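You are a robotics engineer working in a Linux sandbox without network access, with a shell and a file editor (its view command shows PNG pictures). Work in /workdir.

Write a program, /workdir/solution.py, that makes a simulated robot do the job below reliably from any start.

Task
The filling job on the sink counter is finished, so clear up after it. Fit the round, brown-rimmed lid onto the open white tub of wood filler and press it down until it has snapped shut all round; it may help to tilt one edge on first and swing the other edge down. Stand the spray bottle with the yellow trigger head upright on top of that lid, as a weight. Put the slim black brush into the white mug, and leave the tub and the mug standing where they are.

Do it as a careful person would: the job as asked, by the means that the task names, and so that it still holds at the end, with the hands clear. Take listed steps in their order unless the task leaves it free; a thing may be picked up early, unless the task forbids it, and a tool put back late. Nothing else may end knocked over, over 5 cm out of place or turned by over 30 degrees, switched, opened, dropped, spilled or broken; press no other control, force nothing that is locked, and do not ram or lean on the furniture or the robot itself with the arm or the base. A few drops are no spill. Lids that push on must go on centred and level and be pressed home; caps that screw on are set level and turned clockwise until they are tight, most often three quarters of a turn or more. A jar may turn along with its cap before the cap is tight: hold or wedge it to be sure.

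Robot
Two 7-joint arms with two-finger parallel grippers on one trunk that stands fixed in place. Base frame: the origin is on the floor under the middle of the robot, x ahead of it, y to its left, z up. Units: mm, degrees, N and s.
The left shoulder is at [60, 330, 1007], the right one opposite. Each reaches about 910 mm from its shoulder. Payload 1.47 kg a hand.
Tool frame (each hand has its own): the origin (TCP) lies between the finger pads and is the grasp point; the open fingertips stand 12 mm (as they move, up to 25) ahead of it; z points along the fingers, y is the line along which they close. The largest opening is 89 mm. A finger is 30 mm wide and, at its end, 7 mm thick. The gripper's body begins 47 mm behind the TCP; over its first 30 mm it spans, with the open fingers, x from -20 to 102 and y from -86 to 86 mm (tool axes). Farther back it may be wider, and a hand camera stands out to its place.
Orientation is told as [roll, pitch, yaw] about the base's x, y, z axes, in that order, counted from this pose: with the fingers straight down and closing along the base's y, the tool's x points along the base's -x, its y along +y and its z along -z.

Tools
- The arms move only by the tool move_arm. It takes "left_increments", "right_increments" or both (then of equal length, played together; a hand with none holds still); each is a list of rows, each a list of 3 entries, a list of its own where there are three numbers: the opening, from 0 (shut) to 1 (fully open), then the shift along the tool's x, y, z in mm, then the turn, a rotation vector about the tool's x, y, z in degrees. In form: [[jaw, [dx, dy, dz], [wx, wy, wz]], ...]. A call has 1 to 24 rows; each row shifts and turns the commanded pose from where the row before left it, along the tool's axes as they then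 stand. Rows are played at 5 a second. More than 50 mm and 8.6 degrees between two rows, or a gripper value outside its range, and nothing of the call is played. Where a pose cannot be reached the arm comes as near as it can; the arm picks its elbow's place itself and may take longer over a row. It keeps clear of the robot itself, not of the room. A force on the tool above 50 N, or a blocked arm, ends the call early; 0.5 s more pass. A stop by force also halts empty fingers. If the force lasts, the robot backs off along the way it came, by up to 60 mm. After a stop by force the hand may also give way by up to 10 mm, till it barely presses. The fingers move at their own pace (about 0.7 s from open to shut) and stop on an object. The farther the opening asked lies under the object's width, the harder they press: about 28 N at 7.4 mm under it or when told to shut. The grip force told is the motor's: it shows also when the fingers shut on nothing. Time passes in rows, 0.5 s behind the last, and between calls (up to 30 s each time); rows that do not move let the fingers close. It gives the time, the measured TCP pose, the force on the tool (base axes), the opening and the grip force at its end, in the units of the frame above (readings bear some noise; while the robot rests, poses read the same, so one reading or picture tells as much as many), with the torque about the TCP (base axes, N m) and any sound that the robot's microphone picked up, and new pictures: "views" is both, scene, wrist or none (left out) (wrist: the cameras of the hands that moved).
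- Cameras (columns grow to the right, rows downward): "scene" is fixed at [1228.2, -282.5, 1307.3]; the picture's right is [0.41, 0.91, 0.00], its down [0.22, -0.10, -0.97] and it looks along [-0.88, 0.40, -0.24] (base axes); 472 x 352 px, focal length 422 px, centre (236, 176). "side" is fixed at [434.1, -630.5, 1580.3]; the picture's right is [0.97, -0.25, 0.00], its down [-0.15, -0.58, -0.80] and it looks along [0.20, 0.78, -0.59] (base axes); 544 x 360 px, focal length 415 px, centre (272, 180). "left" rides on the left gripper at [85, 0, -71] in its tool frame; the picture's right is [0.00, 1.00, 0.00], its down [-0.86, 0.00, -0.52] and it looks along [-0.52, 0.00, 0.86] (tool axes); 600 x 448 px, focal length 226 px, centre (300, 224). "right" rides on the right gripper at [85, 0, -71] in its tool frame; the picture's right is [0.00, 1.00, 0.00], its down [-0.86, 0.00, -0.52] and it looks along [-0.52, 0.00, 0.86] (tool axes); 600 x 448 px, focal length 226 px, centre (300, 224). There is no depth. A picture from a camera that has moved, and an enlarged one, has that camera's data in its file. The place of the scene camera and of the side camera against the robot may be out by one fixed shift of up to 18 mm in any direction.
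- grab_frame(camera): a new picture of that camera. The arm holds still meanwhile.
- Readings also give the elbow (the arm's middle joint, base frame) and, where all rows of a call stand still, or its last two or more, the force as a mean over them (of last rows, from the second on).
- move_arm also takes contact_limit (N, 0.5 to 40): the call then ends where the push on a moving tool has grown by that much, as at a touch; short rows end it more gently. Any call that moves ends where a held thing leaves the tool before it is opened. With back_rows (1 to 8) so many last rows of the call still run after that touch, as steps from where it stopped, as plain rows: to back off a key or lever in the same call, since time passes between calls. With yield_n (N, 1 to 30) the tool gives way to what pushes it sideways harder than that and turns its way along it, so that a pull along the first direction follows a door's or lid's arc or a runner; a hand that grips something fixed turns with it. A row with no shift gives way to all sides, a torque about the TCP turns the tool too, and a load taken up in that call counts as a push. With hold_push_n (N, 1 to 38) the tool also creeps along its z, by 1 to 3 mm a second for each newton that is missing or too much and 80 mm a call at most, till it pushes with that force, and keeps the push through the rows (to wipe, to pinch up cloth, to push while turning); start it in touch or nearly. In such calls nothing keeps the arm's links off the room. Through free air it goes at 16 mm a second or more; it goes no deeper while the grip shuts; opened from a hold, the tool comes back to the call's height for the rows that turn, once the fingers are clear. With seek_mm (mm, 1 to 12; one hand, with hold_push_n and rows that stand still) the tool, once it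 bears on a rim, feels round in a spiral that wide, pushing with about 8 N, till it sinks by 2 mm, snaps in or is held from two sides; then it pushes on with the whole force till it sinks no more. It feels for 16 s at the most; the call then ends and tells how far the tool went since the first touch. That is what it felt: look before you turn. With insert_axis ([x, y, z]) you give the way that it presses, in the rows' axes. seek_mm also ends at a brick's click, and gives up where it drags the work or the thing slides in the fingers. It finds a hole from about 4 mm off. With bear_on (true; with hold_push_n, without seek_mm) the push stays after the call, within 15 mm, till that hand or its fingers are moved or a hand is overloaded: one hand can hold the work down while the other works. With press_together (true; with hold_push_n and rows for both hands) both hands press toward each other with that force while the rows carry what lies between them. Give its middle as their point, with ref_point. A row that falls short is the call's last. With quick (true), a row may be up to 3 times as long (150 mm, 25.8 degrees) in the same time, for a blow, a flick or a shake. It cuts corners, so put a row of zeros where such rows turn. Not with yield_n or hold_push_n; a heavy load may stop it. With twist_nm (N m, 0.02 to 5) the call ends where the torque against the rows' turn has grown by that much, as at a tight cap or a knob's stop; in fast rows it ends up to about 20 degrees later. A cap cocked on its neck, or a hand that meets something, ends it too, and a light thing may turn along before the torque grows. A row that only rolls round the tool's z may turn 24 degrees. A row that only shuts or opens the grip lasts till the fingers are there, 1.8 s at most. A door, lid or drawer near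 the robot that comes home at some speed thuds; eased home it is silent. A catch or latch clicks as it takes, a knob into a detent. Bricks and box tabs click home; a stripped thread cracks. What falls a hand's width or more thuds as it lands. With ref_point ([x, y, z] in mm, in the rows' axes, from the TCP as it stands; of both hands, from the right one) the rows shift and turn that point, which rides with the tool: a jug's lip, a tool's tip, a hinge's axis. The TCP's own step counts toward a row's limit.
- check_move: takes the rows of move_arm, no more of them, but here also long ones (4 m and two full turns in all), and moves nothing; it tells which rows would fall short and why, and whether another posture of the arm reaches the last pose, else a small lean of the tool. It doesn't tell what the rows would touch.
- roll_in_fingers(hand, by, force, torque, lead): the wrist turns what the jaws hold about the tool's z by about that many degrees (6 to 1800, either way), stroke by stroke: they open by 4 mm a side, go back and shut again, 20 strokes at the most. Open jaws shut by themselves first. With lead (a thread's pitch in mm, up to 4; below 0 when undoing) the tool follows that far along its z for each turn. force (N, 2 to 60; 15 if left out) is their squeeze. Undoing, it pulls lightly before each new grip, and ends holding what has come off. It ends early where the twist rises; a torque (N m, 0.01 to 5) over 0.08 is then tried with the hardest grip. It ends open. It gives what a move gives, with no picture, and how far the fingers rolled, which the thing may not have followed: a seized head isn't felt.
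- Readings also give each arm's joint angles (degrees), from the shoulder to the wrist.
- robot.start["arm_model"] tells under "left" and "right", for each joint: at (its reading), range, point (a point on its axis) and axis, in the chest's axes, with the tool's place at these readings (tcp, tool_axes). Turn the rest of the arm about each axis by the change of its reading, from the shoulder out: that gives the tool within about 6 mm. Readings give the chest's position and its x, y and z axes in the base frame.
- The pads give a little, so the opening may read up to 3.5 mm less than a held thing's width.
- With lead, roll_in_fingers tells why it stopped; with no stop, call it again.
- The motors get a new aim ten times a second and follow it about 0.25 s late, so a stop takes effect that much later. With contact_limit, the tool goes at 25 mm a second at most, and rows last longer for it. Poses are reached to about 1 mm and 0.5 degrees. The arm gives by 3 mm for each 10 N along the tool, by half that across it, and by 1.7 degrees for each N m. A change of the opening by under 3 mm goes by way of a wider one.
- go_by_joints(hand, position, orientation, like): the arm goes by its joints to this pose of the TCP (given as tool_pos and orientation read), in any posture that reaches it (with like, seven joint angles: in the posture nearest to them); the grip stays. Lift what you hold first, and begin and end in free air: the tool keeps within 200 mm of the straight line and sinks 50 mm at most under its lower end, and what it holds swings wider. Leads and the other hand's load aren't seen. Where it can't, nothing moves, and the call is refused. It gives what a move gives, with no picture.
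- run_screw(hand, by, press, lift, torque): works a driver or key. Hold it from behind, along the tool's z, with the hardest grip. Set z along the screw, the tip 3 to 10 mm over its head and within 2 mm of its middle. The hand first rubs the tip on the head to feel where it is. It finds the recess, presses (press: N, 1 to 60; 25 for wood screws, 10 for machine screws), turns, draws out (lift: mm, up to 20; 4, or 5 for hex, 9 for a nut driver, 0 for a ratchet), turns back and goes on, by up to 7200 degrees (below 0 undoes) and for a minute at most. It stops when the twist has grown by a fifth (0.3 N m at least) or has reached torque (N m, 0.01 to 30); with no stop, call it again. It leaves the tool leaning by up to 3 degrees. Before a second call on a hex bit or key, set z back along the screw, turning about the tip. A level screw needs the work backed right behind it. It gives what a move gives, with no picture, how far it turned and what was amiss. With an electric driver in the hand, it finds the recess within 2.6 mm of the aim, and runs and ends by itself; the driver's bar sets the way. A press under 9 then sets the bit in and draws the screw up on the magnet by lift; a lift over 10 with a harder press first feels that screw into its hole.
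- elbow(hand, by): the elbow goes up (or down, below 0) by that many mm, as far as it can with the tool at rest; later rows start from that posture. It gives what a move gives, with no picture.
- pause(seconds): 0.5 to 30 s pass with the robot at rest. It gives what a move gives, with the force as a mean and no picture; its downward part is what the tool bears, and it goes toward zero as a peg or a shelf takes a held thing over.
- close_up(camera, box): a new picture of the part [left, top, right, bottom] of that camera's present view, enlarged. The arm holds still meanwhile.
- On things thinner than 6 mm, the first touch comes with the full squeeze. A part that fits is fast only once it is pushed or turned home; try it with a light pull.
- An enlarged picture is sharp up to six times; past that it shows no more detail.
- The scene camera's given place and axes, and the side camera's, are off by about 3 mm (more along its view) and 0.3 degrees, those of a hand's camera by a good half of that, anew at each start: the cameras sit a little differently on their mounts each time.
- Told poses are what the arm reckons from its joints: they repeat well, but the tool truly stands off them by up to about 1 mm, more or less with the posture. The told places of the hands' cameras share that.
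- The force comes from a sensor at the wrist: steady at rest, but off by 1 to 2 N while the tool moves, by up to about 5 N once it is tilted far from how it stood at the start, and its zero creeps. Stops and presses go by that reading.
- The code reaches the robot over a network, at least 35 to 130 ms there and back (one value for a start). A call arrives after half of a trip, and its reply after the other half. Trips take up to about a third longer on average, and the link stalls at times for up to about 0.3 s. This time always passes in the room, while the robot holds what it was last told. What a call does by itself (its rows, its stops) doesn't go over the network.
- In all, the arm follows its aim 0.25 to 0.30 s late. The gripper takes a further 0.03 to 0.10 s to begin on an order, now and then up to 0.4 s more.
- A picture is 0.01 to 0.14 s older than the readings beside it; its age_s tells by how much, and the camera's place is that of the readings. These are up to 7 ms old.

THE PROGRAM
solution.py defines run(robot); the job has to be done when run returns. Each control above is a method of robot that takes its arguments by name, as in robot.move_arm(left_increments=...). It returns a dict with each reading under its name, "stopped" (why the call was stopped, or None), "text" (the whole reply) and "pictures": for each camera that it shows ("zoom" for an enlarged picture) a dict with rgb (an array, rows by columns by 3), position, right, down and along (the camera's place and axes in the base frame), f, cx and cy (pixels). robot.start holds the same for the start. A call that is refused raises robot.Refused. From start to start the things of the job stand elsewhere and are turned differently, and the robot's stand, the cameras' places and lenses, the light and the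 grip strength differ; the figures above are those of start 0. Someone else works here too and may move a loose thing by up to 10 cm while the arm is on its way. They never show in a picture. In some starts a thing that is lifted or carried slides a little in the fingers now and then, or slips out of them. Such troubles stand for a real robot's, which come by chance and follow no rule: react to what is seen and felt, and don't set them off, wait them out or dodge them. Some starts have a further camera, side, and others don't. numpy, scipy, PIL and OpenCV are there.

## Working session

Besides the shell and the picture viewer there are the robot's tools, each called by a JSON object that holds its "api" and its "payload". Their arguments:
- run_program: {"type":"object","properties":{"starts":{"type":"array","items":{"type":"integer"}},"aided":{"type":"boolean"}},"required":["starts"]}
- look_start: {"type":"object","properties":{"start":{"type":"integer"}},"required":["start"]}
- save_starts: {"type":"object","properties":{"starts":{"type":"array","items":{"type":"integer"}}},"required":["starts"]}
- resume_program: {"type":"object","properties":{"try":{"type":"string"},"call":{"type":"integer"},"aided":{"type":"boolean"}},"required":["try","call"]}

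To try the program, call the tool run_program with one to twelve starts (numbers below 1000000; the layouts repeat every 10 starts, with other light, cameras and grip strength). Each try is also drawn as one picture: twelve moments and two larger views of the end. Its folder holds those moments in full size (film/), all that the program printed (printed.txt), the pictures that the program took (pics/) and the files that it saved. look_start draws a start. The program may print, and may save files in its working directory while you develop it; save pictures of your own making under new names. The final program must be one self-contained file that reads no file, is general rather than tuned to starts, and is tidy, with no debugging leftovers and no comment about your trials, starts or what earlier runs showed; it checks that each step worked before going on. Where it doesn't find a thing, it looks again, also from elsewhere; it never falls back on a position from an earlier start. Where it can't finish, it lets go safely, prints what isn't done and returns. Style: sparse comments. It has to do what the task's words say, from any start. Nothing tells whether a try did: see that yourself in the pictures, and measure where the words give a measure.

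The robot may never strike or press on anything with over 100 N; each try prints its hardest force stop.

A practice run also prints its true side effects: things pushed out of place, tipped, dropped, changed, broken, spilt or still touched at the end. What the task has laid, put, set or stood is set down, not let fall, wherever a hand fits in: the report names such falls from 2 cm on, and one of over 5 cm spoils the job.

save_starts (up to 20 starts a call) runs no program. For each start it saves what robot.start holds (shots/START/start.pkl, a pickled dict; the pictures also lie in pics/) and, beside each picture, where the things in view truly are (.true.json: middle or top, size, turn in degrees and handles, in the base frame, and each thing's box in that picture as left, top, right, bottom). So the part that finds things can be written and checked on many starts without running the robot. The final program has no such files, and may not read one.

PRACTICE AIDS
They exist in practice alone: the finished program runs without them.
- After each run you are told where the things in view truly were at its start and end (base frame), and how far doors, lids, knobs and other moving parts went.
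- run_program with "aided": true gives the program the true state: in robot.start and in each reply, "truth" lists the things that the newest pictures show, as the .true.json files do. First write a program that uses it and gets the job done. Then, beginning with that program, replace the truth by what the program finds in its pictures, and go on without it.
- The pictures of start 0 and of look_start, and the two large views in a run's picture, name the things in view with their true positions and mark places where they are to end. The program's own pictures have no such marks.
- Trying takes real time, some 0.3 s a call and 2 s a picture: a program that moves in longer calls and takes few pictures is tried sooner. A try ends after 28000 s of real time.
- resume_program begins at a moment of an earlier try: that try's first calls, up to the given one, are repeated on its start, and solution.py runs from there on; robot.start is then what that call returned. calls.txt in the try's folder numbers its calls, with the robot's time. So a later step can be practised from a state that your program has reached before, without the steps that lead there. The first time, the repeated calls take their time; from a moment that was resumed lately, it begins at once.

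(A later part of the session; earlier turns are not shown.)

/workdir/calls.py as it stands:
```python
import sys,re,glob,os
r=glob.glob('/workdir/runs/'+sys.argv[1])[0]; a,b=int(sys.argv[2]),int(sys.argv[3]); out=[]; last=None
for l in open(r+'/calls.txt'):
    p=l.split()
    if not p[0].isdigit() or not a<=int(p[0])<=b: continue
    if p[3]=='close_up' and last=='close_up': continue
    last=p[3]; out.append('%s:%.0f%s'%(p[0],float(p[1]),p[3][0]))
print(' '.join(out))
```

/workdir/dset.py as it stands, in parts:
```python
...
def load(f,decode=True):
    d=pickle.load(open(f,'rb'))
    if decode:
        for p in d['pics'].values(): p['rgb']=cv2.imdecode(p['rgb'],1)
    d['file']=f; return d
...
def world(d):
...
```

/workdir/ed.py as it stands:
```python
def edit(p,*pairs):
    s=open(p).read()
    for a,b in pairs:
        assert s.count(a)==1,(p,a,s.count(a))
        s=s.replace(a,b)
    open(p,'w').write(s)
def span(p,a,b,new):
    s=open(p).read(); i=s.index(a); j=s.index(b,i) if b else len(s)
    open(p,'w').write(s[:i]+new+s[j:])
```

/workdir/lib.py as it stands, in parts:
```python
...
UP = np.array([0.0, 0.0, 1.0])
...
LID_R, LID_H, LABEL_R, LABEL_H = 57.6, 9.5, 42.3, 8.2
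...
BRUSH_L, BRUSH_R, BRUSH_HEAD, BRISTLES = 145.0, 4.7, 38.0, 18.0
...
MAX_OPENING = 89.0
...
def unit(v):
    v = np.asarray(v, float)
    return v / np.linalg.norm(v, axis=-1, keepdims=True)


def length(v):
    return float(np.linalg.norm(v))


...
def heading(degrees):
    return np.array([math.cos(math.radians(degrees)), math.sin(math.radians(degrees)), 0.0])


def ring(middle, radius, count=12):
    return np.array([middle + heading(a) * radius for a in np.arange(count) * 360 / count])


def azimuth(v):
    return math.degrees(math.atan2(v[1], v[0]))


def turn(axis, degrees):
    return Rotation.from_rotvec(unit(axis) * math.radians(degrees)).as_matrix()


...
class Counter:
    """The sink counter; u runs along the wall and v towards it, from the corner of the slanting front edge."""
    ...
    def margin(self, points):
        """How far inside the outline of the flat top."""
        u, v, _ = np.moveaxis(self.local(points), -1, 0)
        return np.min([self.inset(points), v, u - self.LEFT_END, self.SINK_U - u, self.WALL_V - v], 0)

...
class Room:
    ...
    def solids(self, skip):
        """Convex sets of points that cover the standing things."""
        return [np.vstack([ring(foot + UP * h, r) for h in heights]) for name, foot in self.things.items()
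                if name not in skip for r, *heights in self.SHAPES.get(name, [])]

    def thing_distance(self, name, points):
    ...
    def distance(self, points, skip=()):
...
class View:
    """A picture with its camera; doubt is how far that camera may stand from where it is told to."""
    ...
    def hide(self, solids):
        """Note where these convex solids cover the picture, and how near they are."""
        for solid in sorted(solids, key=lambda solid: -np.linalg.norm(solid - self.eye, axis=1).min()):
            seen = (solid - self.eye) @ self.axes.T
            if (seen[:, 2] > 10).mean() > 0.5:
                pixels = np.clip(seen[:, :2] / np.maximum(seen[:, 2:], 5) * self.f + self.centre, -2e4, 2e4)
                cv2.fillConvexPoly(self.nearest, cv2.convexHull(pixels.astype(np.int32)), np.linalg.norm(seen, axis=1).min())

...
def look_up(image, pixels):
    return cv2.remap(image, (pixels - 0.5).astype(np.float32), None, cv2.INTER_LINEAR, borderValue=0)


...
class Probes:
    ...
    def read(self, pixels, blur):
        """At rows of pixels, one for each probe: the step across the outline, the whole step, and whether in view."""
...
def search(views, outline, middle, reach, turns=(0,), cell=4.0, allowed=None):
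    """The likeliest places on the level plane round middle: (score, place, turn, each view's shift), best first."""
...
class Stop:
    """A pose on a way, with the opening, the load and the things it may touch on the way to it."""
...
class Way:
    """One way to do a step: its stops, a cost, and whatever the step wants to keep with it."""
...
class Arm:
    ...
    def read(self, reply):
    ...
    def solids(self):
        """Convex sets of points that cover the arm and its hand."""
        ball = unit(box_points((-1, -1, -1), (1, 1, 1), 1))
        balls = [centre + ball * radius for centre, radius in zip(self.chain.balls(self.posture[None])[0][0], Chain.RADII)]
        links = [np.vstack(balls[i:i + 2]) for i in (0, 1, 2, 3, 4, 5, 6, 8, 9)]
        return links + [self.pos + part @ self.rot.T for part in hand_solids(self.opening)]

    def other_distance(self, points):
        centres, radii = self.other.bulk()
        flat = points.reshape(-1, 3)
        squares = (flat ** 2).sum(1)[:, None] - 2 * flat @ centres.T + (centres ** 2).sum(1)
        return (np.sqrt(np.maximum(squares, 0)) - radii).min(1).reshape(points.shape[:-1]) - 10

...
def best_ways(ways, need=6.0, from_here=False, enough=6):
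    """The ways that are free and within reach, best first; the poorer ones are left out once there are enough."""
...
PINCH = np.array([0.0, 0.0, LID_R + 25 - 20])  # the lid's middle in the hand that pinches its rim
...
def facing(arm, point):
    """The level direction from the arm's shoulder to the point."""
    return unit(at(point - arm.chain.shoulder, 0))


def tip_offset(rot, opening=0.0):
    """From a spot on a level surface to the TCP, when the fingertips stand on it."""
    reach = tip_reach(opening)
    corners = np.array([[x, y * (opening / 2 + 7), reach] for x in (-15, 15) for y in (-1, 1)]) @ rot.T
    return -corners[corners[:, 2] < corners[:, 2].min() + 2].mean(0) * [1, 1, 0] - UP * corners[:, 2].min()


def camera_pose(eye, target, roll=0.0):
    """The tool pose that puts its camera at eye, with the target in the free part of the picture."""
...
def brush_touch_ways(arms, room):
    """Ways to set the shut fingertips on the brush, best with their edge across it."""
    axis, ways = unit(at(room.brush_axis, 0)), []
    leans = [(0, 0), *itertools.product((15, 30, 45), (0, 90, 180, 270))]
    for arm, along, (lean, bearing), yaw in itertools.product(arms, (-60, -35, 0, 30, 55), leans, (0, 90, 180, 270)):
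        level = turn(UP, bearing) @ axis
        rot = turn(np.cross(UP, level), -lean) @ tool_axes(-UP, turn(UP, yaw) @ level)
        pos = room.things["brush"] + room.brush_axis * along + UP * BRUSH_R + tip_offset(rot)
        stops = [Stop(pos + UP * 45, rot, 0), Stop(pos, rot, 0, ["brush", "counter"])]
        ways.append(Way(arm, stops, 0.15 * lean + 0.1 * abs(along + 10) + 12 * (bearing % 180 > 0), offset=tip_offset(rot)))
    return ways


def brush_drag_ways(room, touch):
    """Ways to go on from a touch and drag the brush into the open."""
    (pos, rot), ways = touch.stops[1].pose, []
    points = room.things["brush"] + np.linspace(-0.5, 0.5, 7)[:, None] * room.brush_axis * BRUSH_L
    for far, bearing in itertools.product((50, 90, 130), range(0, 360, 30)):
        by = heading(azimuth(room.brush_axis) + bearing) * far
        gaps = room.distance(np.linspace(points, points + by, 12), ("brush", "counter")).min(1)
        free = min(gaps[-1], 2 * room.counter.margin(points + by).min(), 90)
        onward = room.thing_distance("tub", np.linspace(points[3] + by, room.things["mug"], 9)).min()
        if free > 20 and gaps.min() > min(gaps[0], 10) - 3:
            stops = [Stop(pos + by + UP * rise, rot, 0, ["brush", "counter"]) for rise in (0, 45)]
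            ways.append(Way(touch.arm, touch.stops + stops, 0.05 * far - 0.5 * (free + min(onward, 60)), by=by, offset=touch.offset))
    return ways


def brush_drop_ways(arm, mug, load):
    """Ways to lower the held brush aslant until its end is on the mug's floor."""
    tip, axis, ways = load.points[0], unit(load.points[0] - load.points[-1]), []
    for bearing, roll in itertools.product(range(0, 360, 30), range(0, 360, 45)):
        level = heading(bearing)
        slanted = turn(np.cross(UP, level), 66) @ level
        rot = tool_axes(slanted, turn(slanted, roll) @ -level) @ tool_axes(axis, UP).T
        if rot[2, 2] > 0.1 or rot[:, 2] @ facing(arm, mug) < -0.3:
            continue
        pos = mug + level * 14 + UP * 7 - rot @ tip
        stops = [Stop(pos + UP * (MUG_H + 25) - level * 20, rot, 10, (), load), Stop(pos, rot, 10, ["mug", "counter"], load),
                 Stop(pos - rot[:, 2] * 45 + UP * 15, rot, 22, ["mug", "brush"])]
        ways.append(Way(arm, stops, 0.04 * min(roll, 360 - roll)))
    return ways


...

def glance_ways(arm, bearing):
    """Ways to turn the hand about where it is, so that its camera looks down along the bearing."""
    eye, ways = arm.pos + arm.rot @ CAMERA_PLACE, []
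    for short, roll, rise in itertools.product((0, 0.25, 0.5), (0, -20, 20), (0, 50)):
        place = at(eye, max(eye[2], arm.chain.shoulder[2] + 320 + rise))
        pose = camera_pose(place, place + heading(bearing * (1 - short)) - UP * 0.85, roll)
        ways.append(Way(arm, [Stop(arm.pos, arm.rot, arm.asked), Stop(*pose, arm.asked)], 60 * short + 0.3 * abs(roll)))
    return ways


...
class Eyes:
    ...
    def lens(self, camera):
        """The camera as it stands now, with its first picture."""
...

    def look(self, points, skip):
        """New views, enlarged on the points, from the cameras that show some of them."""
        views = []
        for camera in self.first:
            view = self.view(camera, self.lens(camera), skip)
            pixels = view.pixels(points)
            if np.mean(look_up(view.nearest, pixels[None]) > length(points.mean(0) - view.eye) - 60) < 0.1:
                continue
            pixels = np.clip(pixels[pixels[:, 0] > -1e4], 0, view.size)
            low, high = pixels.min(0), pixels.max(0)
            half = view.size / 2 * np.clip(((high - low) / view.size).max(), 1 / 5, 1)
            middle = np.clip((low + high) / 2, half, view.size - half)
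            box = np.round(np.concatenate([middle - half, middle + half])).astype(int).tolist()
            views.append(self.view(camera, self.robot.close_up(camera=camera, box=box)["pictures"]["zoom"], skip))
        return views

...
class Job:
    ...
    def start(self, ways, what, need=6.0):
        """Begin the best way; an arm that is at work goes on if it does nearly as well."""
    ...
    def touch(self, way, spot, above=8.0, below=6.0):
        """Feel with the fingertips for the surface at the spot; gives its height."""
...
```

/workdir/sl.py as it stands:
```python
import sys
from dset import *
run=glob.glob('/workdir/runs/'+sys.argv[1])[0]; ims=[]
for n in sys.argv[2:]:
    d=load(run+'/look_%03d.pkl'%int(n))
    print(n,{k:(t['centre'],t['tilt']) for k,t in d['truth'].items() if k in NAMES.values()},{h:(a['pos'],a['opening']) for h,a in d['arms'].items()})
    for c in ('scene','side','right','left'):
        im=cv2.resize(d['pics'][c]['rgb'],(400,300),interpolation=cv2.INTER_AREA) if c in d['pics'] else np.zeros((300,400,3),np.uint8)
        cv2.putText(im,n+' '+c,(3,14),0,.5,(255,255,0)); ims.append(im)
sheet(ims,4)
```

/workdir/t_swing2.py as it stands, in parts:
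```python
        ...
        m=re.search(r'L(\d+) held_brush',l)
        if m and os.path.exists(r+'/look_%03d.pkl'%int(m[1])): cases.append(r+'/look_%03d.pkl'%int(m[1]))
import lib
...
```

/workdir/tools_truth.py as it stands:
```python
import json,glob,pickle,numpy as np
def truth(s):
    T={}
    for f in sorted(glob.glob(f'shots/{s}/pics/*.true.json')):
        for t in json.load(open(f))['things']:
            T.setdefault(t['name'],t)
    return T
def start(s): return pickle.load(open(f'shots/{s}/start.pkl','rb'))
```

```bash
cd /workdir && python - <<'E'
import json
d=json.load(open('shots/0/pics/000_side.true.json')); print({k:v for k,v in d.items() if k!='things'})
for t in d['things']: print(t)
E
python calls.py 057_start89 140 190; python calls.py 057_start84 370 396;  python sl.py 057_start84 16 67
```

```text
{'time_s': 0.0}
{'name': 'wood filler tub', 'centre': [685.0, -109.0, 990.0], 'size': [110.0, 110.0, 89.0], 'yaw': 164.0, 'tilt': 0, 'foot_top_z': [945.0, 1034.0], 'box': [304, 215, 363, 287]}
{'name': 'spray bottle of green cleaner', 'centre': [662.0, 207.0, 1064.0], 'size': [84.0, 82.0, 238.0], 'yaw': -45.0, 'tilt': 0, 'foot_top_z': [945.0, 1183.0], 'box': [260, 98, 295, 187]}
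{'name': 'lid', 'centre': [581.0, -213.0, 950.0], 'size': [118.0, 118.0, 10.0], 'yaw': -45.0, 'tilt': 0, 'foot_top_z': [945.0, 954.0], 'box': [260, 293, 328, 354]}
{'name': 'black detail brush', 'centre': [638.0, 60.0, 949.0], 'size': [147.0, 23.0, 10.0], 'yaw': -123.0, 'tilt': 1, 'foot_top_z': [944.0, 955.0], 'box': [269, 195, 297, 238]}
{'name': 'enamel mug', 'centre': [768.0, 24.0, 985.0], 'size': [118.0, 86.0, 80.0], 'yaw': -45.0, 'tilt': 0, 'foot_top_z': [945.0, 1025.0], 'handles': [[808.0, -16.0, 996.0]], 'box': [319, 175, 372, 221]}
{'name': 'spray trigger', 'centre': [642.0, 228.0, 1196.0], 'handles': [[640.0, 230.0, 1184.0]], 'moves': 'turns', 'axis': [-0.71, -0.71, 0.0], 'pivot': [645.0, 225.0, 1222.0], 'now': -0.0, 'shut_open': [0.0, 18.0], 'box': [262, 74, 270, 95]}
{'name': 'spray head', 'centre': [657.0, 213.0, 1100.0], 'size': [65.0, 33.0, 284.0], 'yaw': -45.0, 'tilt': 0, 'foot_top_z': [958.0, 1242.0], 'box': [261, 62, 290, 147]}
140:164m 141:167m 142:168m 143:169m 144:172m 145:173m 146:174m 147:176g 148:179g 149:180m 150:182m 151:184g 152:186g 153:186c 157:188m 158:190m 159:192m 160:193c 172:196g 173:196c 177:198m 178:200m 179:201m 180:203m 181:206m 182:207m 183:209m 184:210m 185:211m 186:213m 187:214m 188:215m 189:216m 190:218m
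370:486c 371:487m 372:488m 373:491m 374:492m 375:493m 376:495g 377:496g 378:498g 379:500g 380:500c 383:501m 384:504m 385:505m 386:507m 387:511m 388:511m 389:513m 390:514m 391:515m 392:517m 393:518m 394:519m 395:521m 396:522m
16 {'wood filler tub': ([420.0, -569.0, 990.0], 0), 'spray bottle of green cleaner': ([615.0, -320.0, 1064.0], 0), 'lid': ([418.0, -569.0, 1152.0], 1), 'black detail brush': ([438.0, -374.0, 949.0], 1), 'enamel mug': ([560.0, -524.0, 985.0], 0)} {'right': (array([ 422.8, -505.4, 1154.7]), 9.2), 'left': (array([ 228.8,  124.1, 1373.9]), 88.8)}
67 {'wood filler tub': ([420.0, -569.0, 990.0], 0), 'spray bottle of green cleaner': ([615.0, -320.0, 1064.0], 0), 'lid': ([422.0, -568.0, 1152.0], 1), 'black detail brush': ([438.0, -374.0, 949.0], 1), 'enamel mug': ([560.0, -524.0, 985.0], 0)} {'right': (array([ 397. , -507.8, 1154.2]), 9.2), 'left': (array([ 228.8,  124.1, 1373.9]), 88.8)}
```

View /workdir/pics/m.png

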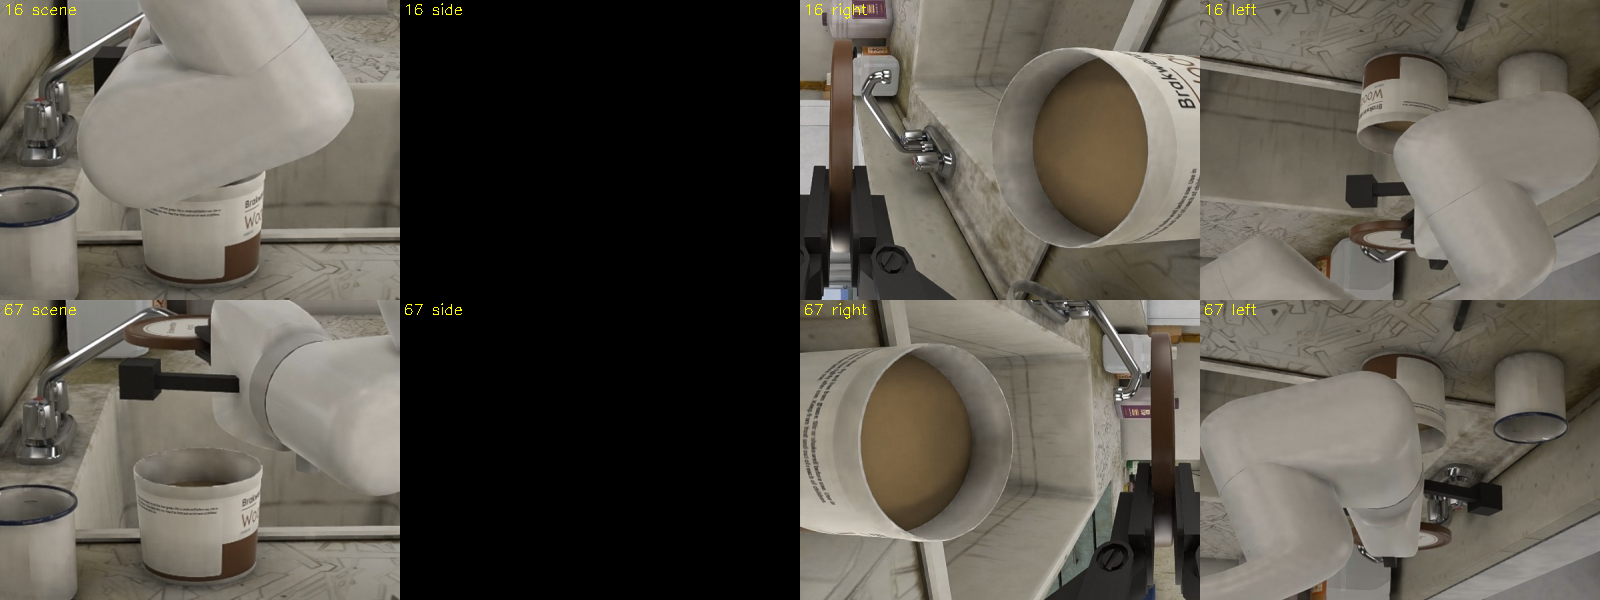

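View /workdir/start0/pics/000_side.png

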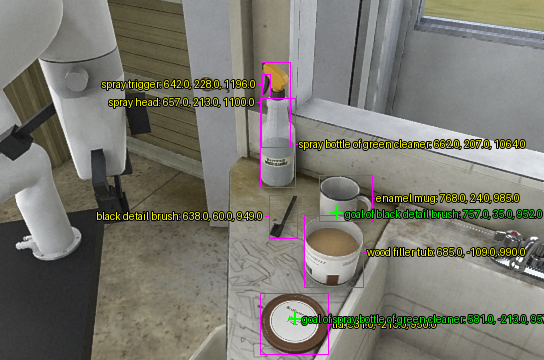

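```bash
cd /workdir && python - <<'E'
import pickle,glob
print([(f.split('/')[1],'side' in pickle.load(open(f,'rb'))['pictures']) for f in sorted(glob.glob('shots/*/start.pkl'))])
E
cat dset.py; sed -n 1,140p src/c_vision.py
```

```text
[('0', True), ('1', True), ('10', True), ('11', True), ('12', True), ('13', True), ('14', True), ('15', True), ('16', True), ('17', True), ('18', True), ('19', True), ('2', True), ('3', True), ('4', True), ('5', True), ('6', True), ('7', True), ('8', True), ('9', True)]
import pickle,glob,cv2,numpy as np,functools
from devworld import *
RUNS=sorted(glob.glob('/workdir/runs/022_start[1235]')+glob.glob('/workdir/runs/023_start*')+glob.glob('/workdir/runs/015_start*'))
def load(f,decode=True):
    d=pickle.load(open(f,'rb'))
    if decode:
        for p in d['pics'].values(): p['rgb']=cv2.imdecode(p['rgb'],1)
    d['file']=f; return d
def looks(label,runs=None):
    for r in runs or RUNS:
        for f in sorted(glob.glob(r+'/look_*.pkl')):
            d=load(f,False)
            if d['label']==label: yield f
def true_foot(d,name):
    t=d['truth'].get(NAMES[name])
    if not t: return None
    r=Room(); set_truth(r,{NAMES[name]:t}); p=r.things[name]
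    if name=='lid': p[2]=t['centre'][2]-4.7
    return p
import tools_truth as tt, os
@functools.lru_cache(None)
def start_of(run): return pickle.load(open(run+'/start.pkl','rb'))
def world(d):
    S=start_of(os.path.dirname(d['file'])); room=Room(); arms=[Arm(Fake(S),room,h) for h in HANDS]
    for a in arms:
        st=d['arms'][a.hand]; a.pos,a.rot,a.opening,a.posture=st['pos'],st['rot'],st['opening'],st['posture']
        if st['load']: a.load=Load(st['load'][0],np.zeros((1,3)),(a.pos,a.rot)); a.load.points=st['load'][1]
    arms[0].other,arms[1].other=arms[1],arms[0]
    room.things.update(d['things']); room.brush_axis=d['axis']
    for k in list(room.things):
        p=true_foot(d,k)
        if p is not None: room.things[k]=p
    return room,arms
def views_of(d,name,cams=None):
    room,arms=world(d); out=[]
    skip={'lid':('lid','tub'),'tub':('lid','tub')}.get(name,(name,))
    for c,p in d['pics'].items():
        if cams and c not in cams: continue
        v=View(p,c,2.0 if c in HANDS else 10.0); v.hide(arms[0].solids()+arms[1].solids()+room.solids(skip)); out.append(v)
    return out
def true_pose(d,name):
    p=true_foot(d,name)
    if p is None: return None
    t=d['truth'][NAMES[name]]; yaw=t['yaw']+(180 if name=='bottle' else 0)
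    if t['tilt']>1 or any(a['load'] and a['load'][0]==name for a in d['arms'].values()): return None
    out={'lid':lid_outline,'tub':tub_outline,'mug':mug_outline,'bottle':bottle_outline,'brush':brush_outline}[name]
    if name=='lid' and p[2]>1000: out=shut_outline
    if name=='lid': p[2]=945 if p[2]<1000 else t['foot_top_z'][0]+.3
    if name=='brush' and t['foot_top_z'][0]>950: return None
    return out,p,yaw
def draw(v,outline,pose,size=(450,336),text=''):
    im=v.rgb.copy(); pr=Probes(v,outline,pose); off,clear,seen=pr.measure(1.5); px=pr.place(pr.points,.8)
    im[v.nearest<pr.range]=(im[v.nearest<pr.range]*.6+[0,0,100]).astype(np.uint8)
    for p,n,o,c,s,no in zip(px,pr.normals,off,clear,seen,pr.noise):
        if abs(p).max()>3000: continue
        col=(0,255,0) if c>.5 and abs(o)<1.7*no else (255,0,0) if s else (120,120,255)
        cv2.line(im,tuple(np.int32((p-.5)*16)),tuple(np.int32((p-.5+n*5)*16)),col,1,cv2.LINE_AA,4)
    im=cv2.resize(im,size,interpolation=cv2.INTER_AREA); cv2.putText(im,text,(3,14),0,.45,(255,255,0)); return im
def sheet(ims,n=4,f='/workdir/pics/m.png'):
    ims=list(ims); ims+=[ims[0]*0]*(-len(ims)%n)
    cv2.imwrite(f,np.vstack([np.hstack(ims[i:i+n]) for i in range(0,len(ims),n)])[...,::-1])


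# ---------------------------------------------------------------- vision

# Weights of log brightness, redness and yellowness.
TINTS = {"dark": (-0.7, 0, 0), "brown": (-0.3, 0.9, 0.4), "tan": (0, 1.0, 1.0), "yellow": (0, 0.3, 0.7),
         "blue": (-0.9, 0, -0.6), "light": (1.0, 0, 0)}
ROUGHNESS = {"yellow": 1.6, "dark": 0.7}  # mm by which the outlines may miss edges of these tints


class View:
    """A picture with its camera; doubt is how far that camera may stand from where it is told to."""

    def __init__(self, picture, camera=None, doubt=2.0):
        self.camera, self.doubt = camera, doubt
        self.eye = np.asarray(picture["position"], float)
        self.axes = np.array([picture["right"], picture["down"], picture["along"]], float)
        self.f, self.centre = picture["f"], np.array([picture["cx"], picture["cy"]], float)
        self.rgb, self.size = picture["rgb"], np.array(picture["rgb"].shape[1::-1])
        self.nearest = np.full(self.rgb.shape[:2], 1e4, np.float32)

    def image(self):
        red, green, blue = np.moveaxis(np.log(self.rgb.astype(np.float32) + 6), -1, 0)
        return np.dstack([(red + green + blue) / 3, red - green, green - blue])

    def pixels(self, points):
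        x, y, depth = (points @ axis - self.eye @ axis for axis in self.axes)
        gain = self.f / np.maximum(depth, 10)
        return np.stack([np.where(depth > 10, x * gain + self.centre[0], -1e4), y * gain + self.centre[1]], -1)

    def scale(self, point):
        """Pixels a millimetre."""
        return self.f / max(10.0, (point - self.eye) @ self.axes[2])

    def hide(self, solids):
        """Note where these convex solids cover the picture, and how near they are."""
        for solid in sorted(solids, key=lambda solid: -np.linalg.norm(solid - self.eye, axis=1).min()):
            seen = (solid - self.eye) @ self.axes.T
            if (seen[:, 2] > 10).mean() > 0.5:
                pixels = np.clip(seen[:, :2] / np.maximum(seen[:, 2:], 5) * self.f + self.centre, -2e4, 2e4)
                cv2.fillConvexPoly(self.nearest, cv2.convexHull(pixels.astype(np.int32)), np.linalg.norm(seen, axis=1).min())

    @functools.lru_cache(24)
    def steps(self, tint, blur):
        """The tint's step across each pixel, along columns and rows."""
        smooth = cv2.GaussianBlur(cv2.transform(self.image, np.float32([TINTS[tint]])), (0, 0), blur)
        return cv2.merge([cv2.Sobel(smooth, -1, *order, scale=0.31 * math.hypot(blur, 0.8)) for order in ((1, 0), (0, 1))])

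    def dark_share(self, lines):
        """For rows of points along lines, the share at which something at least pencil thick is darker than both sides."""
        middle = lines.mean((0, 1))
        across = unit(np.cross(lines[:, -1] - lines[:, 0], middle - self.eye))[:, None]
        light = cv2.GaussianBlur(self.image[..., 0], (0, 0), max(0.5, self.scale(middle)))
        bands = np.array([look_up(light, self.pixels(lines + across * off)) for off in range(-26, 27, 2)])
        seen = look_up(self.nearest, self.pixels(lines)) > length(middle - self.eye)
        darker = np.array([np.minimum(bands[k:k + 8].max(0), bands[k + 15:k + 23].max(0)) - bands[k + 10:k + 13].max(0)
                           for k in range(5)])
        return (np.clip((darker - 0.35) / 0.25, 0, 1) * seen).mean(2).max(0)

    def plan(self, middle, reach, cell):
        """The brightness of the level plane through middle as seen from above, and where it is in view."""
        steps = np.arange(-round(reach / cell), round(reach / cell) + 1) * cell
        places = middle + np.stack([*np.meshgrid(steps, steps, indexing="ij"), np.zeros((len(steps),) * 2)], -1)
        smooth = cv2.GaussianBlur(self.image[..., 0], (0, 0), max(0.4, 0.45 * cell * self.scale(middle)))
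        found = look_up(np.dstack([smooth, self.nearest]), self.pixels(places))
        return found[..., 0], found[..., 1] > np.linalg.norm(places - self.eye, axis=2)


def look_up(image, pixels):
    return cv2.remap(image, (pixels - 0.5).astype(np.float32), None, cv2.INTER_LINEAR, borderValue=0)


# An outline is a list of edges as they show from an eye, all in the thing's own axes. An edge is (points along it,
# a point on the side where the tint is stronger, the tint, how far it lies from the points away from that side).

def arc(eye, radius, height, first, last, step=15):
    """Points on a level circle, between these bearings counted from the eye's."""
    angles = np.radians(azimuth(eye) + np.linspace(first, last, round((last - first) / step) + 1))
    return np.stack([radius * np.cos(angles), radius * np.sin(angles), np.full(len(angles), height)], 1)


def flanks(eye, radius, low, high, tint, count, top_radius=None):
    """The two sides of an upright cylinder or cone."""
    graze = math.degrees(math.acos(min(0.99, radius / length(eye[:2]))))
    ends = zip(*(arc(eye, r, h, -graze, graze, 2 * graze) for r, h in ((radius, low), (top_radius or radius, high))))
    return [(np.linspace(a, b, count), UP * (low + high) / 2, tint, 0) for a, b in ends]


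def rim_outline(eye):
    """The lid without its label, as it shows when it is upturned."""
    middle, near, far = UP * LID_H / 2, (-67, 67), (105, 255)
    edges = [(arc(eye, LID_R - 0.2, LID_H - 0.5, *(far if eye[2] > LID_H else near)), middle, "brown", 0),
             (arc(eye, LID_R, 0.7, *(near if eye[2] > 0 else far)), middle, "brown", 0)]
    return edges + flanks(eye, LID_R, 2, LID_H - 2.5, "brown", 2)


def lid_outline(eye):
    label = arc(eye, LABEL_R, LABEL_H, 0, 345)
    return rim_outline(eye) + [(label, label * [1.1, 1.1, 1], "brown", 0)] * int(eye[2] > LID_H + 0.2 * length(eye[:2]))


def wall_outline(eye):
    """The tub's white sides and the brown band round its foot."""
    bottom, top = arc(eye, *BAND[0], -66, 66, 11), arc(eye, *BAND[1], -66, 66, 22)
    return [(bottom, bottom + UP, "brown", 0), (top, top - UP, "brown", 0)] + flanks(eye, 52.2, 50, 74, "light", 4, 53.6)


def tub_outline(eye):
    def within(points, radius, height):
        crossing = points + (eye - points) * ((height - points[:, 2]) / (eye[2] - points[:, 2]))[:, None]
        return points[np.hypot(crossing[:, 0], crossing[:, 1]) < radius - 1.5]

    edges = wall_outline(eye) + flanks(eye, TUB_R, TUB_H - 6, TUB_H - 2, "light", 2)
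    if eye[2] > TUB_H + 5:
        filler, lip = within(arc(eye, *FILLER, 5, 355, 10), *LIP), within(arc(eye, *LIP, -85, 85, 10), *FILLER)
        edges += [(points, points * [0.9, 0.9, 1], "tan", 0) for points in (filler, lip) if len(points) > 1]
    return edges


def shut_outline(eye):
    """The lid on the tub, from the lid's foot."""
    drop = UP * (SHUT_H - LID_H)
    return lid_outline(eye) + [(points - drop, side - drop, *rest) for points, side, *rest in wall_outline(eye + drop)]


def mug_outline(eye):
    """The blue line of the rim, and the white body."""
    rim, foot = arc(eye, *MUG_RIM, 0, 345), arc(eye, *MUG_FOOT, -72, 72, 12)
    edges = [(rim, rim * [grow, grow, 1], "blue", 1.7) for grow in (0.9, 1.1)]
    return edges + [(foot, foot + UP, "light", 0)] + flanks(eye, MUG_FOOT[0] + 0.5, 8, 58, "light", 7)


def handle_outline(eye):
    """The mug's handle, which points along x."""
    out = np.array([turn([0, 1, 0], angle)[:, 0] for angle in range(-70, 71, 14)])
    bow, across = [48, 0, 46] + out * 23, unit(np.cross(eye, np.cross(out, [0, 1, 0])))
    return [(bow, bow + across * side, "light", 4.0) for side in (1, -1)]
```

```bash
cd /workdir && for f in $(grep -l "NO SIDE" runs/0*/log.txt); do echo $f | cut -d/ -f2; grep held_lid $f | sed -E 's/.*\] (sc|ri)/\1/; s/ +/ /g' | cut -c1-130 | head -3; done; python sl.py 057_start83 40 41
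```

```text
053_start72
sc75/77,88/100 ri43/67,45/53 le44/58,65/66 rel err [ 0.9 -0.1 -0.8] true rel [ 0. 0. 209.] tilt 1
sc71/77,82/100 ri62/73,37/41 le53/58,84/96 rel err [ 0.1 0. -0.4] true rel [ 0. -1. 142.] tilt 2
sc72/79,54/100 ri42/67,24/43 le37/58,73/86 rel err [-1.1 -0.2 -0.3] true rel [ 3. 0. 102.] tilt 12
053_start74
sc44/48,91/95 ri35/54,66/66 le28/28,41/57 rel err [-0.1 -0.4 -0.9] true rel [ -2. -1. 208.] tilt 1
sc53/53,39/43 ri45/54,80/88 le28/30,12/12 rel err [ 0.3 1. -0.4] true rel [ -1. -1. 143.] tilt 1
sc32/32,34/39 ri49/54,66/86 le20/20,10/10 rel err [ 0.8 0.2 -0.6] true rel [ -1. -2. 100.] tilt 12
053_start75
sc81/100,94/100 ri37/52,40/55 le70/72,64/66 rel err [-0.4 -0.1 -0.8] true rel [ 0. 1. 190.] tilt 21
sc87/100,78/100 ri50/59,37/44 le66/68,79/98 rel err [ 0.1 -0.2 -0.9] true rel [ -4. 0. 128.] tilt 21
sc89/100,49/100 ri36/73,20/46 le39/68,54/84 rel err [-0.2 -0.6 -0.8] true rel [ 1. 1. 100.] tilt 13
057_start78
sc69/75,92/100 ri39/71,46/56 le51/58,65/66 rel err [ 0.3 0.3 -0.6] true rel [ 0. 0. 207.] tilt 3
sc70/77,91/100 ri47/77,43/55 le54/58,82/96 rel err [-0.2 -0.1 -0.1] true rel [ 0. -1. 140.] tilt 3
sc66/77,56/100 ri45/71,25/48 le35/58,66/85 rel err [ 0.5 -0.5 -0.5] true rel [ 0. -1. 100.] tilt 12
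057_start79
sc75/77,97/100 ri50/71,46/51 le54/58,66/66 rel err [-0.3 0.2 -0.9] true rel [ 1. 1. 209.] tilt 1
sc73/77,97/100 ri56/75,43/45 le55/58,86/94 rel err [-0.1 -1. -0.3] true rel [ 1. 0. 144.] tilt 1
sc60/77,63/89 ri52/67,17/40 le43/58,71/79 rel err [-0.4 -0.1 -0.6] true rel [ 2. -1. 102.] tilt 12
057_start83
sc72/75,96/100 ri65/67,39/43 le43/58,65/66 rel err [-0.4 -0.2 -1. ] true rel [ -1. 1. 207.] tilt 2
sc73/75,96/100 ri68/75,35/40 le53/58,84/96 rel err [-0.7 -0.4 0.2] true rel [ 1. 0. 142.] tilt 2
sc65/77,62/100 ri61/67,20/40 le51/58,73/86 rel err [ 0.2 0.2 -0.7] true rel [ 2. 0. 102.] tilt 12
057_start84
sc0/0 ri43/68 le0/0 tilt 1
sc0/0 ri42/68 le0/0 tilt 1
sc0/0 ri43/54 le0/0 tilt 1
057_start85
sc71/75,91/100 ri32/69,42/53 le46/58,66/66 rel err [-0.2 0.5 -0.9] true rel [ 1. 0. 207.] tilt 2
sc72/75,90/100 ri48/75,41/43 le53/58,81/96 rel err [-0.1 0.6 -0.1] true rel [ 1. -1. 143.] tilt 2
sc63/75,68/100 ri41/67,24/43 le42/58,66/86 rel err [ 0.4 0.4 -0.1] true rel [ 1. -1. 101.] tilt 12
057_start88
sc65/68,83/100 ri57/73,49/58 le63/70,66/66 rel err [-0.1 -0.1 -0.1] true rel [ 1. 0. 206.] tilt 3
sc71/73,83/100 ri68/77,47/56 le64/66,81/92 rel err [ 0.1 0.5 -0.2] true rel [ 0. -1. 141.] tilt 3
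sc61/75,71/100 ri63/73,28/50 le49/66,76/91 rel err [-0.5 -0.2 0. ] true rel [ 1. -1. 101.] tilt 12
40 {'wood filler tub': ([623.0, -171.0, 990.0], 0), 'spray bottle of green cleaner': ([624.0, -171.0, 1157.0], 0), 'lid': ([623.0, -171.0, 1033.0], 0), 'black detail brush': ([707.0, -6.0, 949.0], 1), 'enamel mug': ([740.0, -36.0, 985.0], 0)} {'right': (array([ 320.3, -285.7, 1349.3]), 88.9), 'left': (array([ 299.7,  212.6, 1363.2]), 88.9)}
41 {'wood filler tub': ([623.0, -171.0, 990.0], 0), 'spray bottle of green cleaner': ([624.0, -171.0, 1157.0], 0), 'lid': ([623.0, -171.0, 1033.0], 0), 'black detail brush': ([707.0, -6.0, 949.0], 1), 'enamel mug': ([740.0, -36.0, 985.0], 0)} {'right': (array([ 320.3, -285.7, 1349.3]), 88.9), 'left': (array([ 651. ,  -38.8, 1022. ]), 0.0)}
```

View /workdir/pics/m.png

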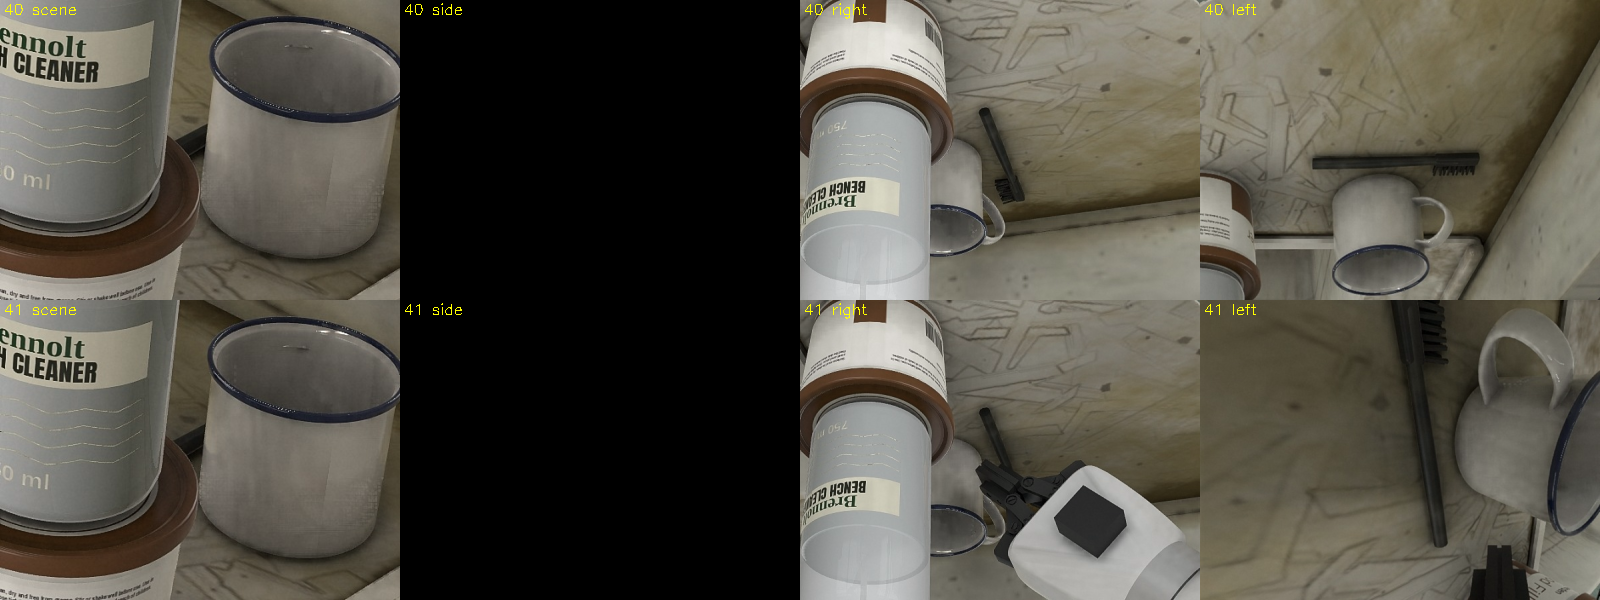

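```bash
cd /workdir && python - <<'E'
from ed import *
span('src/e_ways.py','def brush_drag_ways','def brush_drop_ways','''def brush_drag_ways(room, touch):
    """Ways to make the touch a little behind the brush's ridge and drag it into the open."""
    (pos, rot), across, ways = touch.stops[1].pose, unit(np.cross(UP, room.brush_axis)), []
    points = room.things["brush"] + np.linspace(-0.5, 0.5, 7)[:, None] * room.brush_axis * BRUSH_L
    for far, bearing in itertools.product((50, 90, 130), range(0, 360, 30)):
        by = heading(azimuth(room.brush_axis) + bearing) * far
        gaps = room.distance(np.linspace(points, points + by, 12), ("brush", "counter")).min(1)
        free = min(gaps[-1], 2 * room.counter.margin(points + by).min(), 90)
        onward = room.thing_distance("tub", np.linspace(points[3] + by, room.things["mug"], 9)).min()
        if free > 20 and gaps.min() > min(gaps[0], 10) - 3:
            first = pos - across * 6 * (across @ unit(by))
            stops = [Stop(first + shift, rot, 0, ["brush", "counter"]) for shift in (UP * 45, 0, by, by + UP * 45)]
            ways.append(Way(touch.arm, stops, 0.05 * far - 0.5 * (free + min(onward, 60)), by=by, offset=touch.offset))
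    return ways


''')
edit('src/e_ways.py',
 ('''        ways.append(Way(arm, stops, 0.15 * lean + 0.1 * abs(along + 10) + 12 * (bearing % 180 > 0), offset=tip_offset(rot)))
''','''        cost = 0.15 * lean + 0.1 * abs(along + 10) + 12 * (bearing % 180 > 0) + 10 * arm.random.random()
        ways.append(Way(arm, stops, cost, offset=tip_offset(rot)))
'''),
 ('''def glance_ways''','''def peer_ways(arm, points):
    """Places from which the arm's camera sees the points past the other arm."""
    middle, ways = points.mean(0), []
    for bearing, far, high in itertools.product(range(-75, 76, 15), (260, 380, 500), (90, 180, 300)):
        eye = middle - turn(UP, bearing) @ facing(arm, middle) * far + UP * high
        hidden = np.mean(arm.other_distance(np.linspace(eye, points + unit(eye - points) * 50, 20)).min(0) < -10)
        ways.append(Way(arm, [Stop(*camera_pose(eye, middle), MAX_OPENING)], 100 * hidden + 0.02 * far))
    return ways


def glance_ways'''))
edit('src/f_eyes.py',
 ('''    def look(self, points, skip):
        """New views, enlarged on the points, from the cameras that show some of them."""
        views = []
        for camera in self.first:
            view = self.view(camera, self.lens(camera), skip)
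            pixels = view.pixels(points)
            if np.mean(look_up(view.nearest, pixels[None]) > length(points.mean(0) - view.eye) - 60) < 0.1:
                continue
''','''    def cover(self, points, skip, hand):
        """The shares of the points that the cameras other than this hand's show, summed."""
        return sum(self.view(camera, self.lens(camera), skip).shown(points) for camera in self.first if camera != hand)

    def look(self, points, skip):
        """New views, enlarged on the points, from the cameras that show some of them."""
        views = []
        for camera in self.first:
            view = self.view(camera, self.lens(camera), skip)
            if view.shown(points) < 0.1:
                continue
            pixels = view.pixels(points)
'''))
edit('src/c_vision.py',('''    @functools.lru_cache(24)
    def steps''','''    def shown(self, points):
        """The share of the points that are in the picture and not hidden."""
        return np.mean(look_up(self.nearest, self.pixels(points)[None]) > length(points.mean(0) - self.eye) - 60)

    @functools.lru_cache(24)
    def steps'''))
E
./build.sh; cat > t_peer.py <<'E'
from dset import *
import lib,time
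np.set_printoptions(precision=2,suppress=True)
for run in sorted(glob.glob('runs/05[37]_start*')):
    L=[l for l in open(run+'/log.txt') if 'held_lid' in l]
    if 'NO SIDE' not in open(run+'/log.txt').read() and run[-1]!='4': continue
    for l in L[:3]:
        k=int(re.search(r' L(\d+) ',l)[1]); d=load(run+'/look_%03d.pkl'%k); room,arms=world(d); room.counter=Counter(*d['counter'])
        arm=[a for a in arms if a.load][0]; rim=ring(arm.pos+arm.rot@PINCH,LID_R); sh={}
        for c,p in d['pics'].items():
            v=View(p,c); v.hide(arms[0].solids()+arms[1].solids()+room.solids(('lid','tub'))); sh[c]=round(v.shown(rim),2)
        out=''
        if run[-1]=='4':
            t0=time.time(); w=best_ways(peer_ways(arm.other,rim),25)
            out=[(x.stops[0].pose[0].round(),round(x.cost),round(x.worth)) for x in w[:2]],round(time.time()-t0)
        print(run[5:],k,sh,re.sub(r'.*\] (sc|ri)',r'\1',l)[:45].strip(),out)
E
OMP_NUM_THREADS=1 python t_peer.py
```

```text
053_start72 16 {'scene': np.float64(1.0), 'right': np.float64(0.67), 'left': np.float64(1.0)} sc75/77,88/100 ri43/67,45/53 le44/58,65/66 re 
053_start72 17 {'scene': np.float64(1.0), 'right': np.float64(0.75), 'left': np.float64(1.0)} sc71/77,82/100 ri62/73,37/41 le53/58,84/96 re 
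053_start72 18 {'scene': np.float64(1.0), 'right': np.float64(0.67), 'left': np.float64(0.75)} sc72/79,54/100 ri42/67,24/43 le37/58,73/86 re 
053_start74 18 {'scene': np.float64(0.5), 'right': np.float64(1.0), 'left': np.float64(0.33)} sc44/48,91/95 ri35/54,66/66 le28/28,41/57 rel ([(array([ 372., -182., 1355.]), 68, 7), (array([ 475., -178., 1282.]), 68, 7)], 0)
053_start74 19 {'scene': np.float64(0.5), 'right': np.float64(1.0), 'left': np.float64(0.33)} sc53/53,39/43 ri45/54,80/88 le28/30,12/12 rel ([(array([ 319., -320., 1279.]), 41, 29), (array([ 476., -183., 1290.]), 52, 23)], 0)
053_start74 20 {'scene': np.float64(0.33), 'right': np.float64(0.67), 'left': np.float64(0.25)} sc32/32,34/39 ri49/54,66/86 le20/20,10/10 rel ([(array([ 374., -185., 1345.]), 60, 13), (array([ 275., -210., 1345.]), 60, 12)], 0)
053_start75 18 {'scene': np.float64(1.0), 'right': np.float64(0.67), 'left': np.float64(1.0)} sc81/100,94/100 ri37/52,40/55 le70/72,64/66 r 
053_start75 19 {'scene': np.float64(1.0), 'right': np.float64(0.75), 'left': np.float64(1.0)} sc87/100,78/100 ri50/59,37/44 le66/68,79/98 r 
053_start75 20 {'scene': np.float64(1.0), 'right': np.float64(0.75), 'left': np.float64(1.0)} sc89/100,49/100 ri36/73,20/46 le39/68,54/84 r 
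057_start78 16 {'scene': np.float64(1.0), 'right': np.float64(0.67), 'left': np.float64(1.0)} sc69/75,92/100 ri39/71,46/56 le51/58,65/66 re 
057_start78 17 {'scene': np.float64(1.0), 'right': np.float64(0.83), 'left': np.float64(1.0)} sc70/77,91/100 ri47/77,43/55 le54/58,82/96 re 
057_start78 18 {'scene': np.float64(1.0), 'right': np.float64(0.67), 'left': np.float64(0.75)} sc66/77,56/100 ri45/71,25/48 le35/58,66/85 re 
057_start79 16 {'scene': np.float64(1.0), 'right': np.float64(0.67), 'left': np.float64(1.0)} sc75/77,97/100 ri50/71,46/51 le54/58,66/66 re 
057_start79 17 {'scene': np.float64(1.0), 'right': np.float64(0.75), 'left': np.float64(1.0)} sc73/77,97/100 ri56/75,43/45 le55/58,86/94 re 
057_start79 18 {'scene': np.float64(1.0), 'right': np.float64(0.67), 'left': np.float64(0.75)} sc60/77,63/89 ri52/67,17/40 le43/58,71/79 rel 
057_start83 14 {'scene': np.float64(1.0), 'right': np.float64(0.67), 'left': np.float64(1.0)} sc72/75,96/100 ri65/67,39/43 le43/58,65/66 re 
057_start83 15 {'scene': np.float64(1.0), 'right': np.float64(0.75), 'left': np.float64(1.0)} sc73/75,96/100 ri68/75,35/40 le53/58,84/96 re 
057_start83 16 {'scene': np.float64(1.0), 'right': np.float64(0.67), 'left': np.float64(0.75)} sc65/77,62/100 ri61/67,20/40 le51/58,73/86 re 
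057_start84 16 {'scene': np.float64(0.0), 'right': np.float64(1.0), 'left': np.float64(0.0)} sc0/0 ri43/68 le0/0 tilt 1 ([(array([ 372., -179., 1356.]), 85, -10), (array([ 372., -174., 1284.]), 110, -34)], 0)
057_start84 24 {'scene': np.float64(0.0), 'right': np.float64(1.0), 'left': np.float64(0.0)} sc0/0 ri42/68 le0/0 tilt 1 ([(array([ 372., -180., 1356.]), 85, -10), (array([ 372., -175., 1283.]), 110, -35)], 0)
057_start84 32 {'scene': np.float64(0.0), 'right': np.float64(1.0), 'left': np.float64(0.0)} sc0/0 ri43/54 le0/0 tilt 1 ([(array([ 373., -179., 1356.]), 77, -1), (array([ 475., -175., 1284.]), 110, -35)], 0)
057_start85 16 {'scene': np.float64(1.0), 'right': np.float64(0.67), 'left': np.float64(1.0)} sc71/75,91/100 ri32/69,42/53 le46/58,66/66 re 
057_start85 17 {'scene': np.float64(1.0), 'right': np.float64(0.75), 'left': np.float64(1.0)} sc72/75,90/100 ri48/75,41/43 le53/58,81/96 re 
057_start85 18 {'scene': np.float64(1.0), 'right': np.float64(0.67), 'left': np.float64(0.75)} sc63/75,68/100 ri41/67,24/43 le42/58,66/86 re 
057_start88 16 {'scene': np.float64(1.0), 'right': np.float64(0.67), 'left': np.float64(1.0)} sc65/68,83/100 ri57/73,49/58 le63/70,66/66 re 
057_start88 17 {'scene': np.float64(1.0), 'right': np.float64(0.83), 'left': np.float64(1.0)} sc71/73,83/100 ri68/77,47/56 le64/66,81/92 re 
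057_start88 18 {'scene': np.float64(1.0), 'right': np.float64(0.67), 'left': np.float64(0.75)} sc61/75,71/100 ri63/73,28/50 le49/66,76/91 re 
```

```bash
cd /workdir && cat > t_x.py <<'E'
from dset import *
for run in sorted(glob.glob('runs/05[37]_start*')):
    L=[l for l in open(run+'/log.txt') if 'held_lid' in l]
    for l in L[:1]+L[-1:]*(run[-1]=='4'):
        k=int(re.search(r' L(\d+) ',l)[1]); d=load(run+'/look_%03d.pkl'%k,False); a=[a for a in d['arms'].values() if a['load']][0]
        m=a['pos']+a['rot']@PINCH
        print(run[5:],k,{c:(np.round(p['position']).tolist(),round(math.degrees(math.acos(unit(p['position']-m)@-a['rot'][:,2])))) for c,p in d['pics'].items() if c in('scene','side')},re.sub(r'.*\] (sc|ri)',r'\1',l)[:8].strip())
E
OMP_NUM_THREADS=1 python t_x.py
```

```text
053_start101 14 {'scene': ([822.0, -716.0, 1312.0], 113), 'side': ([193.0, -617.0, 1535.0], 58)} sc82/100
053_start105 16 {'scene': ([1128.0, -498.0, 1414.0], 144), 'side': ([456.0, -1045.0, 1748.0], 88)} sc85/100
053_start56 18 {'scene': ([149.0, 680.0, 1316.0], 48), 'side': ([345.0, -582.0, 1744.0], 74)} sc64/64,
053_start69 16 {'scene': ([148.0, -777.0, 1271.0], 63), 'side': ([1090.0, -155.0, 1654.0], 132)} sc60/68,
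053_start70 16 {'scene': ([1015.0, -526.0, 1448.0], 131), 'side': ([968.0, 217.0, 1738.0], 108)} sc87/100
053_start71 14 {'scene': ([624.0, -727.0, 1436.0], 93), 'side': ([1044.0, -344.0, 1584.0], 131)} sc70/79,
053_start72 16 {'scene': ([738.0, -678.0, 1453.0], 106)} sc75/77,
053_start73 14 {'scene': ([951.0, -643.0, 1461.0], 129), 'side': ([726.0, -832.0, 1994.0], 102)} sc76/89,
053_start74 18 {'scene': ([411.0, 441.0, 1391.0], 24)} sc44/48,
053_start74 20 {'scene': ([411.0, 441.0, 1391.0], 21)} sc32/32,
053_start75 18 {'scene': ([1111.0, -535.0, 1387.0], 143)} sc81/100
053_start76 16 {'scene': ([992.0, -610.0, 1481.0], 129), 'side': ([446.0, -555.0, 1785.0], 80)} sc81/100
053_start77 16 {'scene': ([252.0, -710.0, 1434.0], 63), 'side': ([1107.0, -287.0, 1639.0], 130)} sc57/75,
057_start78 16 {'scene': ([550.0, -1074.0, 1590.0], 101)} sc69/75,
057_start79 16 {'scene': ([395.0, -782.0, 1469.0], 81)} sc75/77,
057_start80 16 {'scene': ([729.0, -687.0, 1455.0], 109), 'side': ([1005.0, 194.0, 1719.0], 107)} sc76/85,
057_start81 16 {'scene': ([1072.0, -484.0, 1379.0], 143), 'side': ([535.0, -483.0, 1758.0], 82)} sc83/100
057_start82 16 {'scene': ([1143.0, -387.0, 1296.0], 157), 'side': ([734.0, -424.0, 1750.0], 100)} sc81/100
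057_start83 14 {'scene': ([597.0, -803.0, 1467.0], 97)} sc72/75,
057_start84 16 {'scene': ([397.0, 425.0, 1359.0], 13)} sc0/0 ri
057_start84 69 {'scene': ([397.0, 425.0, 1359.0], 20)} sc28/28,
057_start85 16 {'scene': ([612.0, -827.0, 1347.0], 96)} sc71/75,
057_start86 16 {'scene': ([1176.0, -416.0, 1436.0], 149), 'side': ([881.0, -922.0, 1819.0], 110)} sc89/100
057_start87 16 {'scene': ([454.0, -786.0, 1367.0], 78), 'side': ([976.0, 103.0, 1789.0], 107)} sc75/75,
057_start88 16 {'scene': ([380.0, -1151.0, 1326.0], 93)} sc65/68,
057_start89 16 {'scene': ([450.0, -832.0, 1321.0], 86), 'side': ([1006.0, -65.0, 1754.0], 120)} sc76/77,
```

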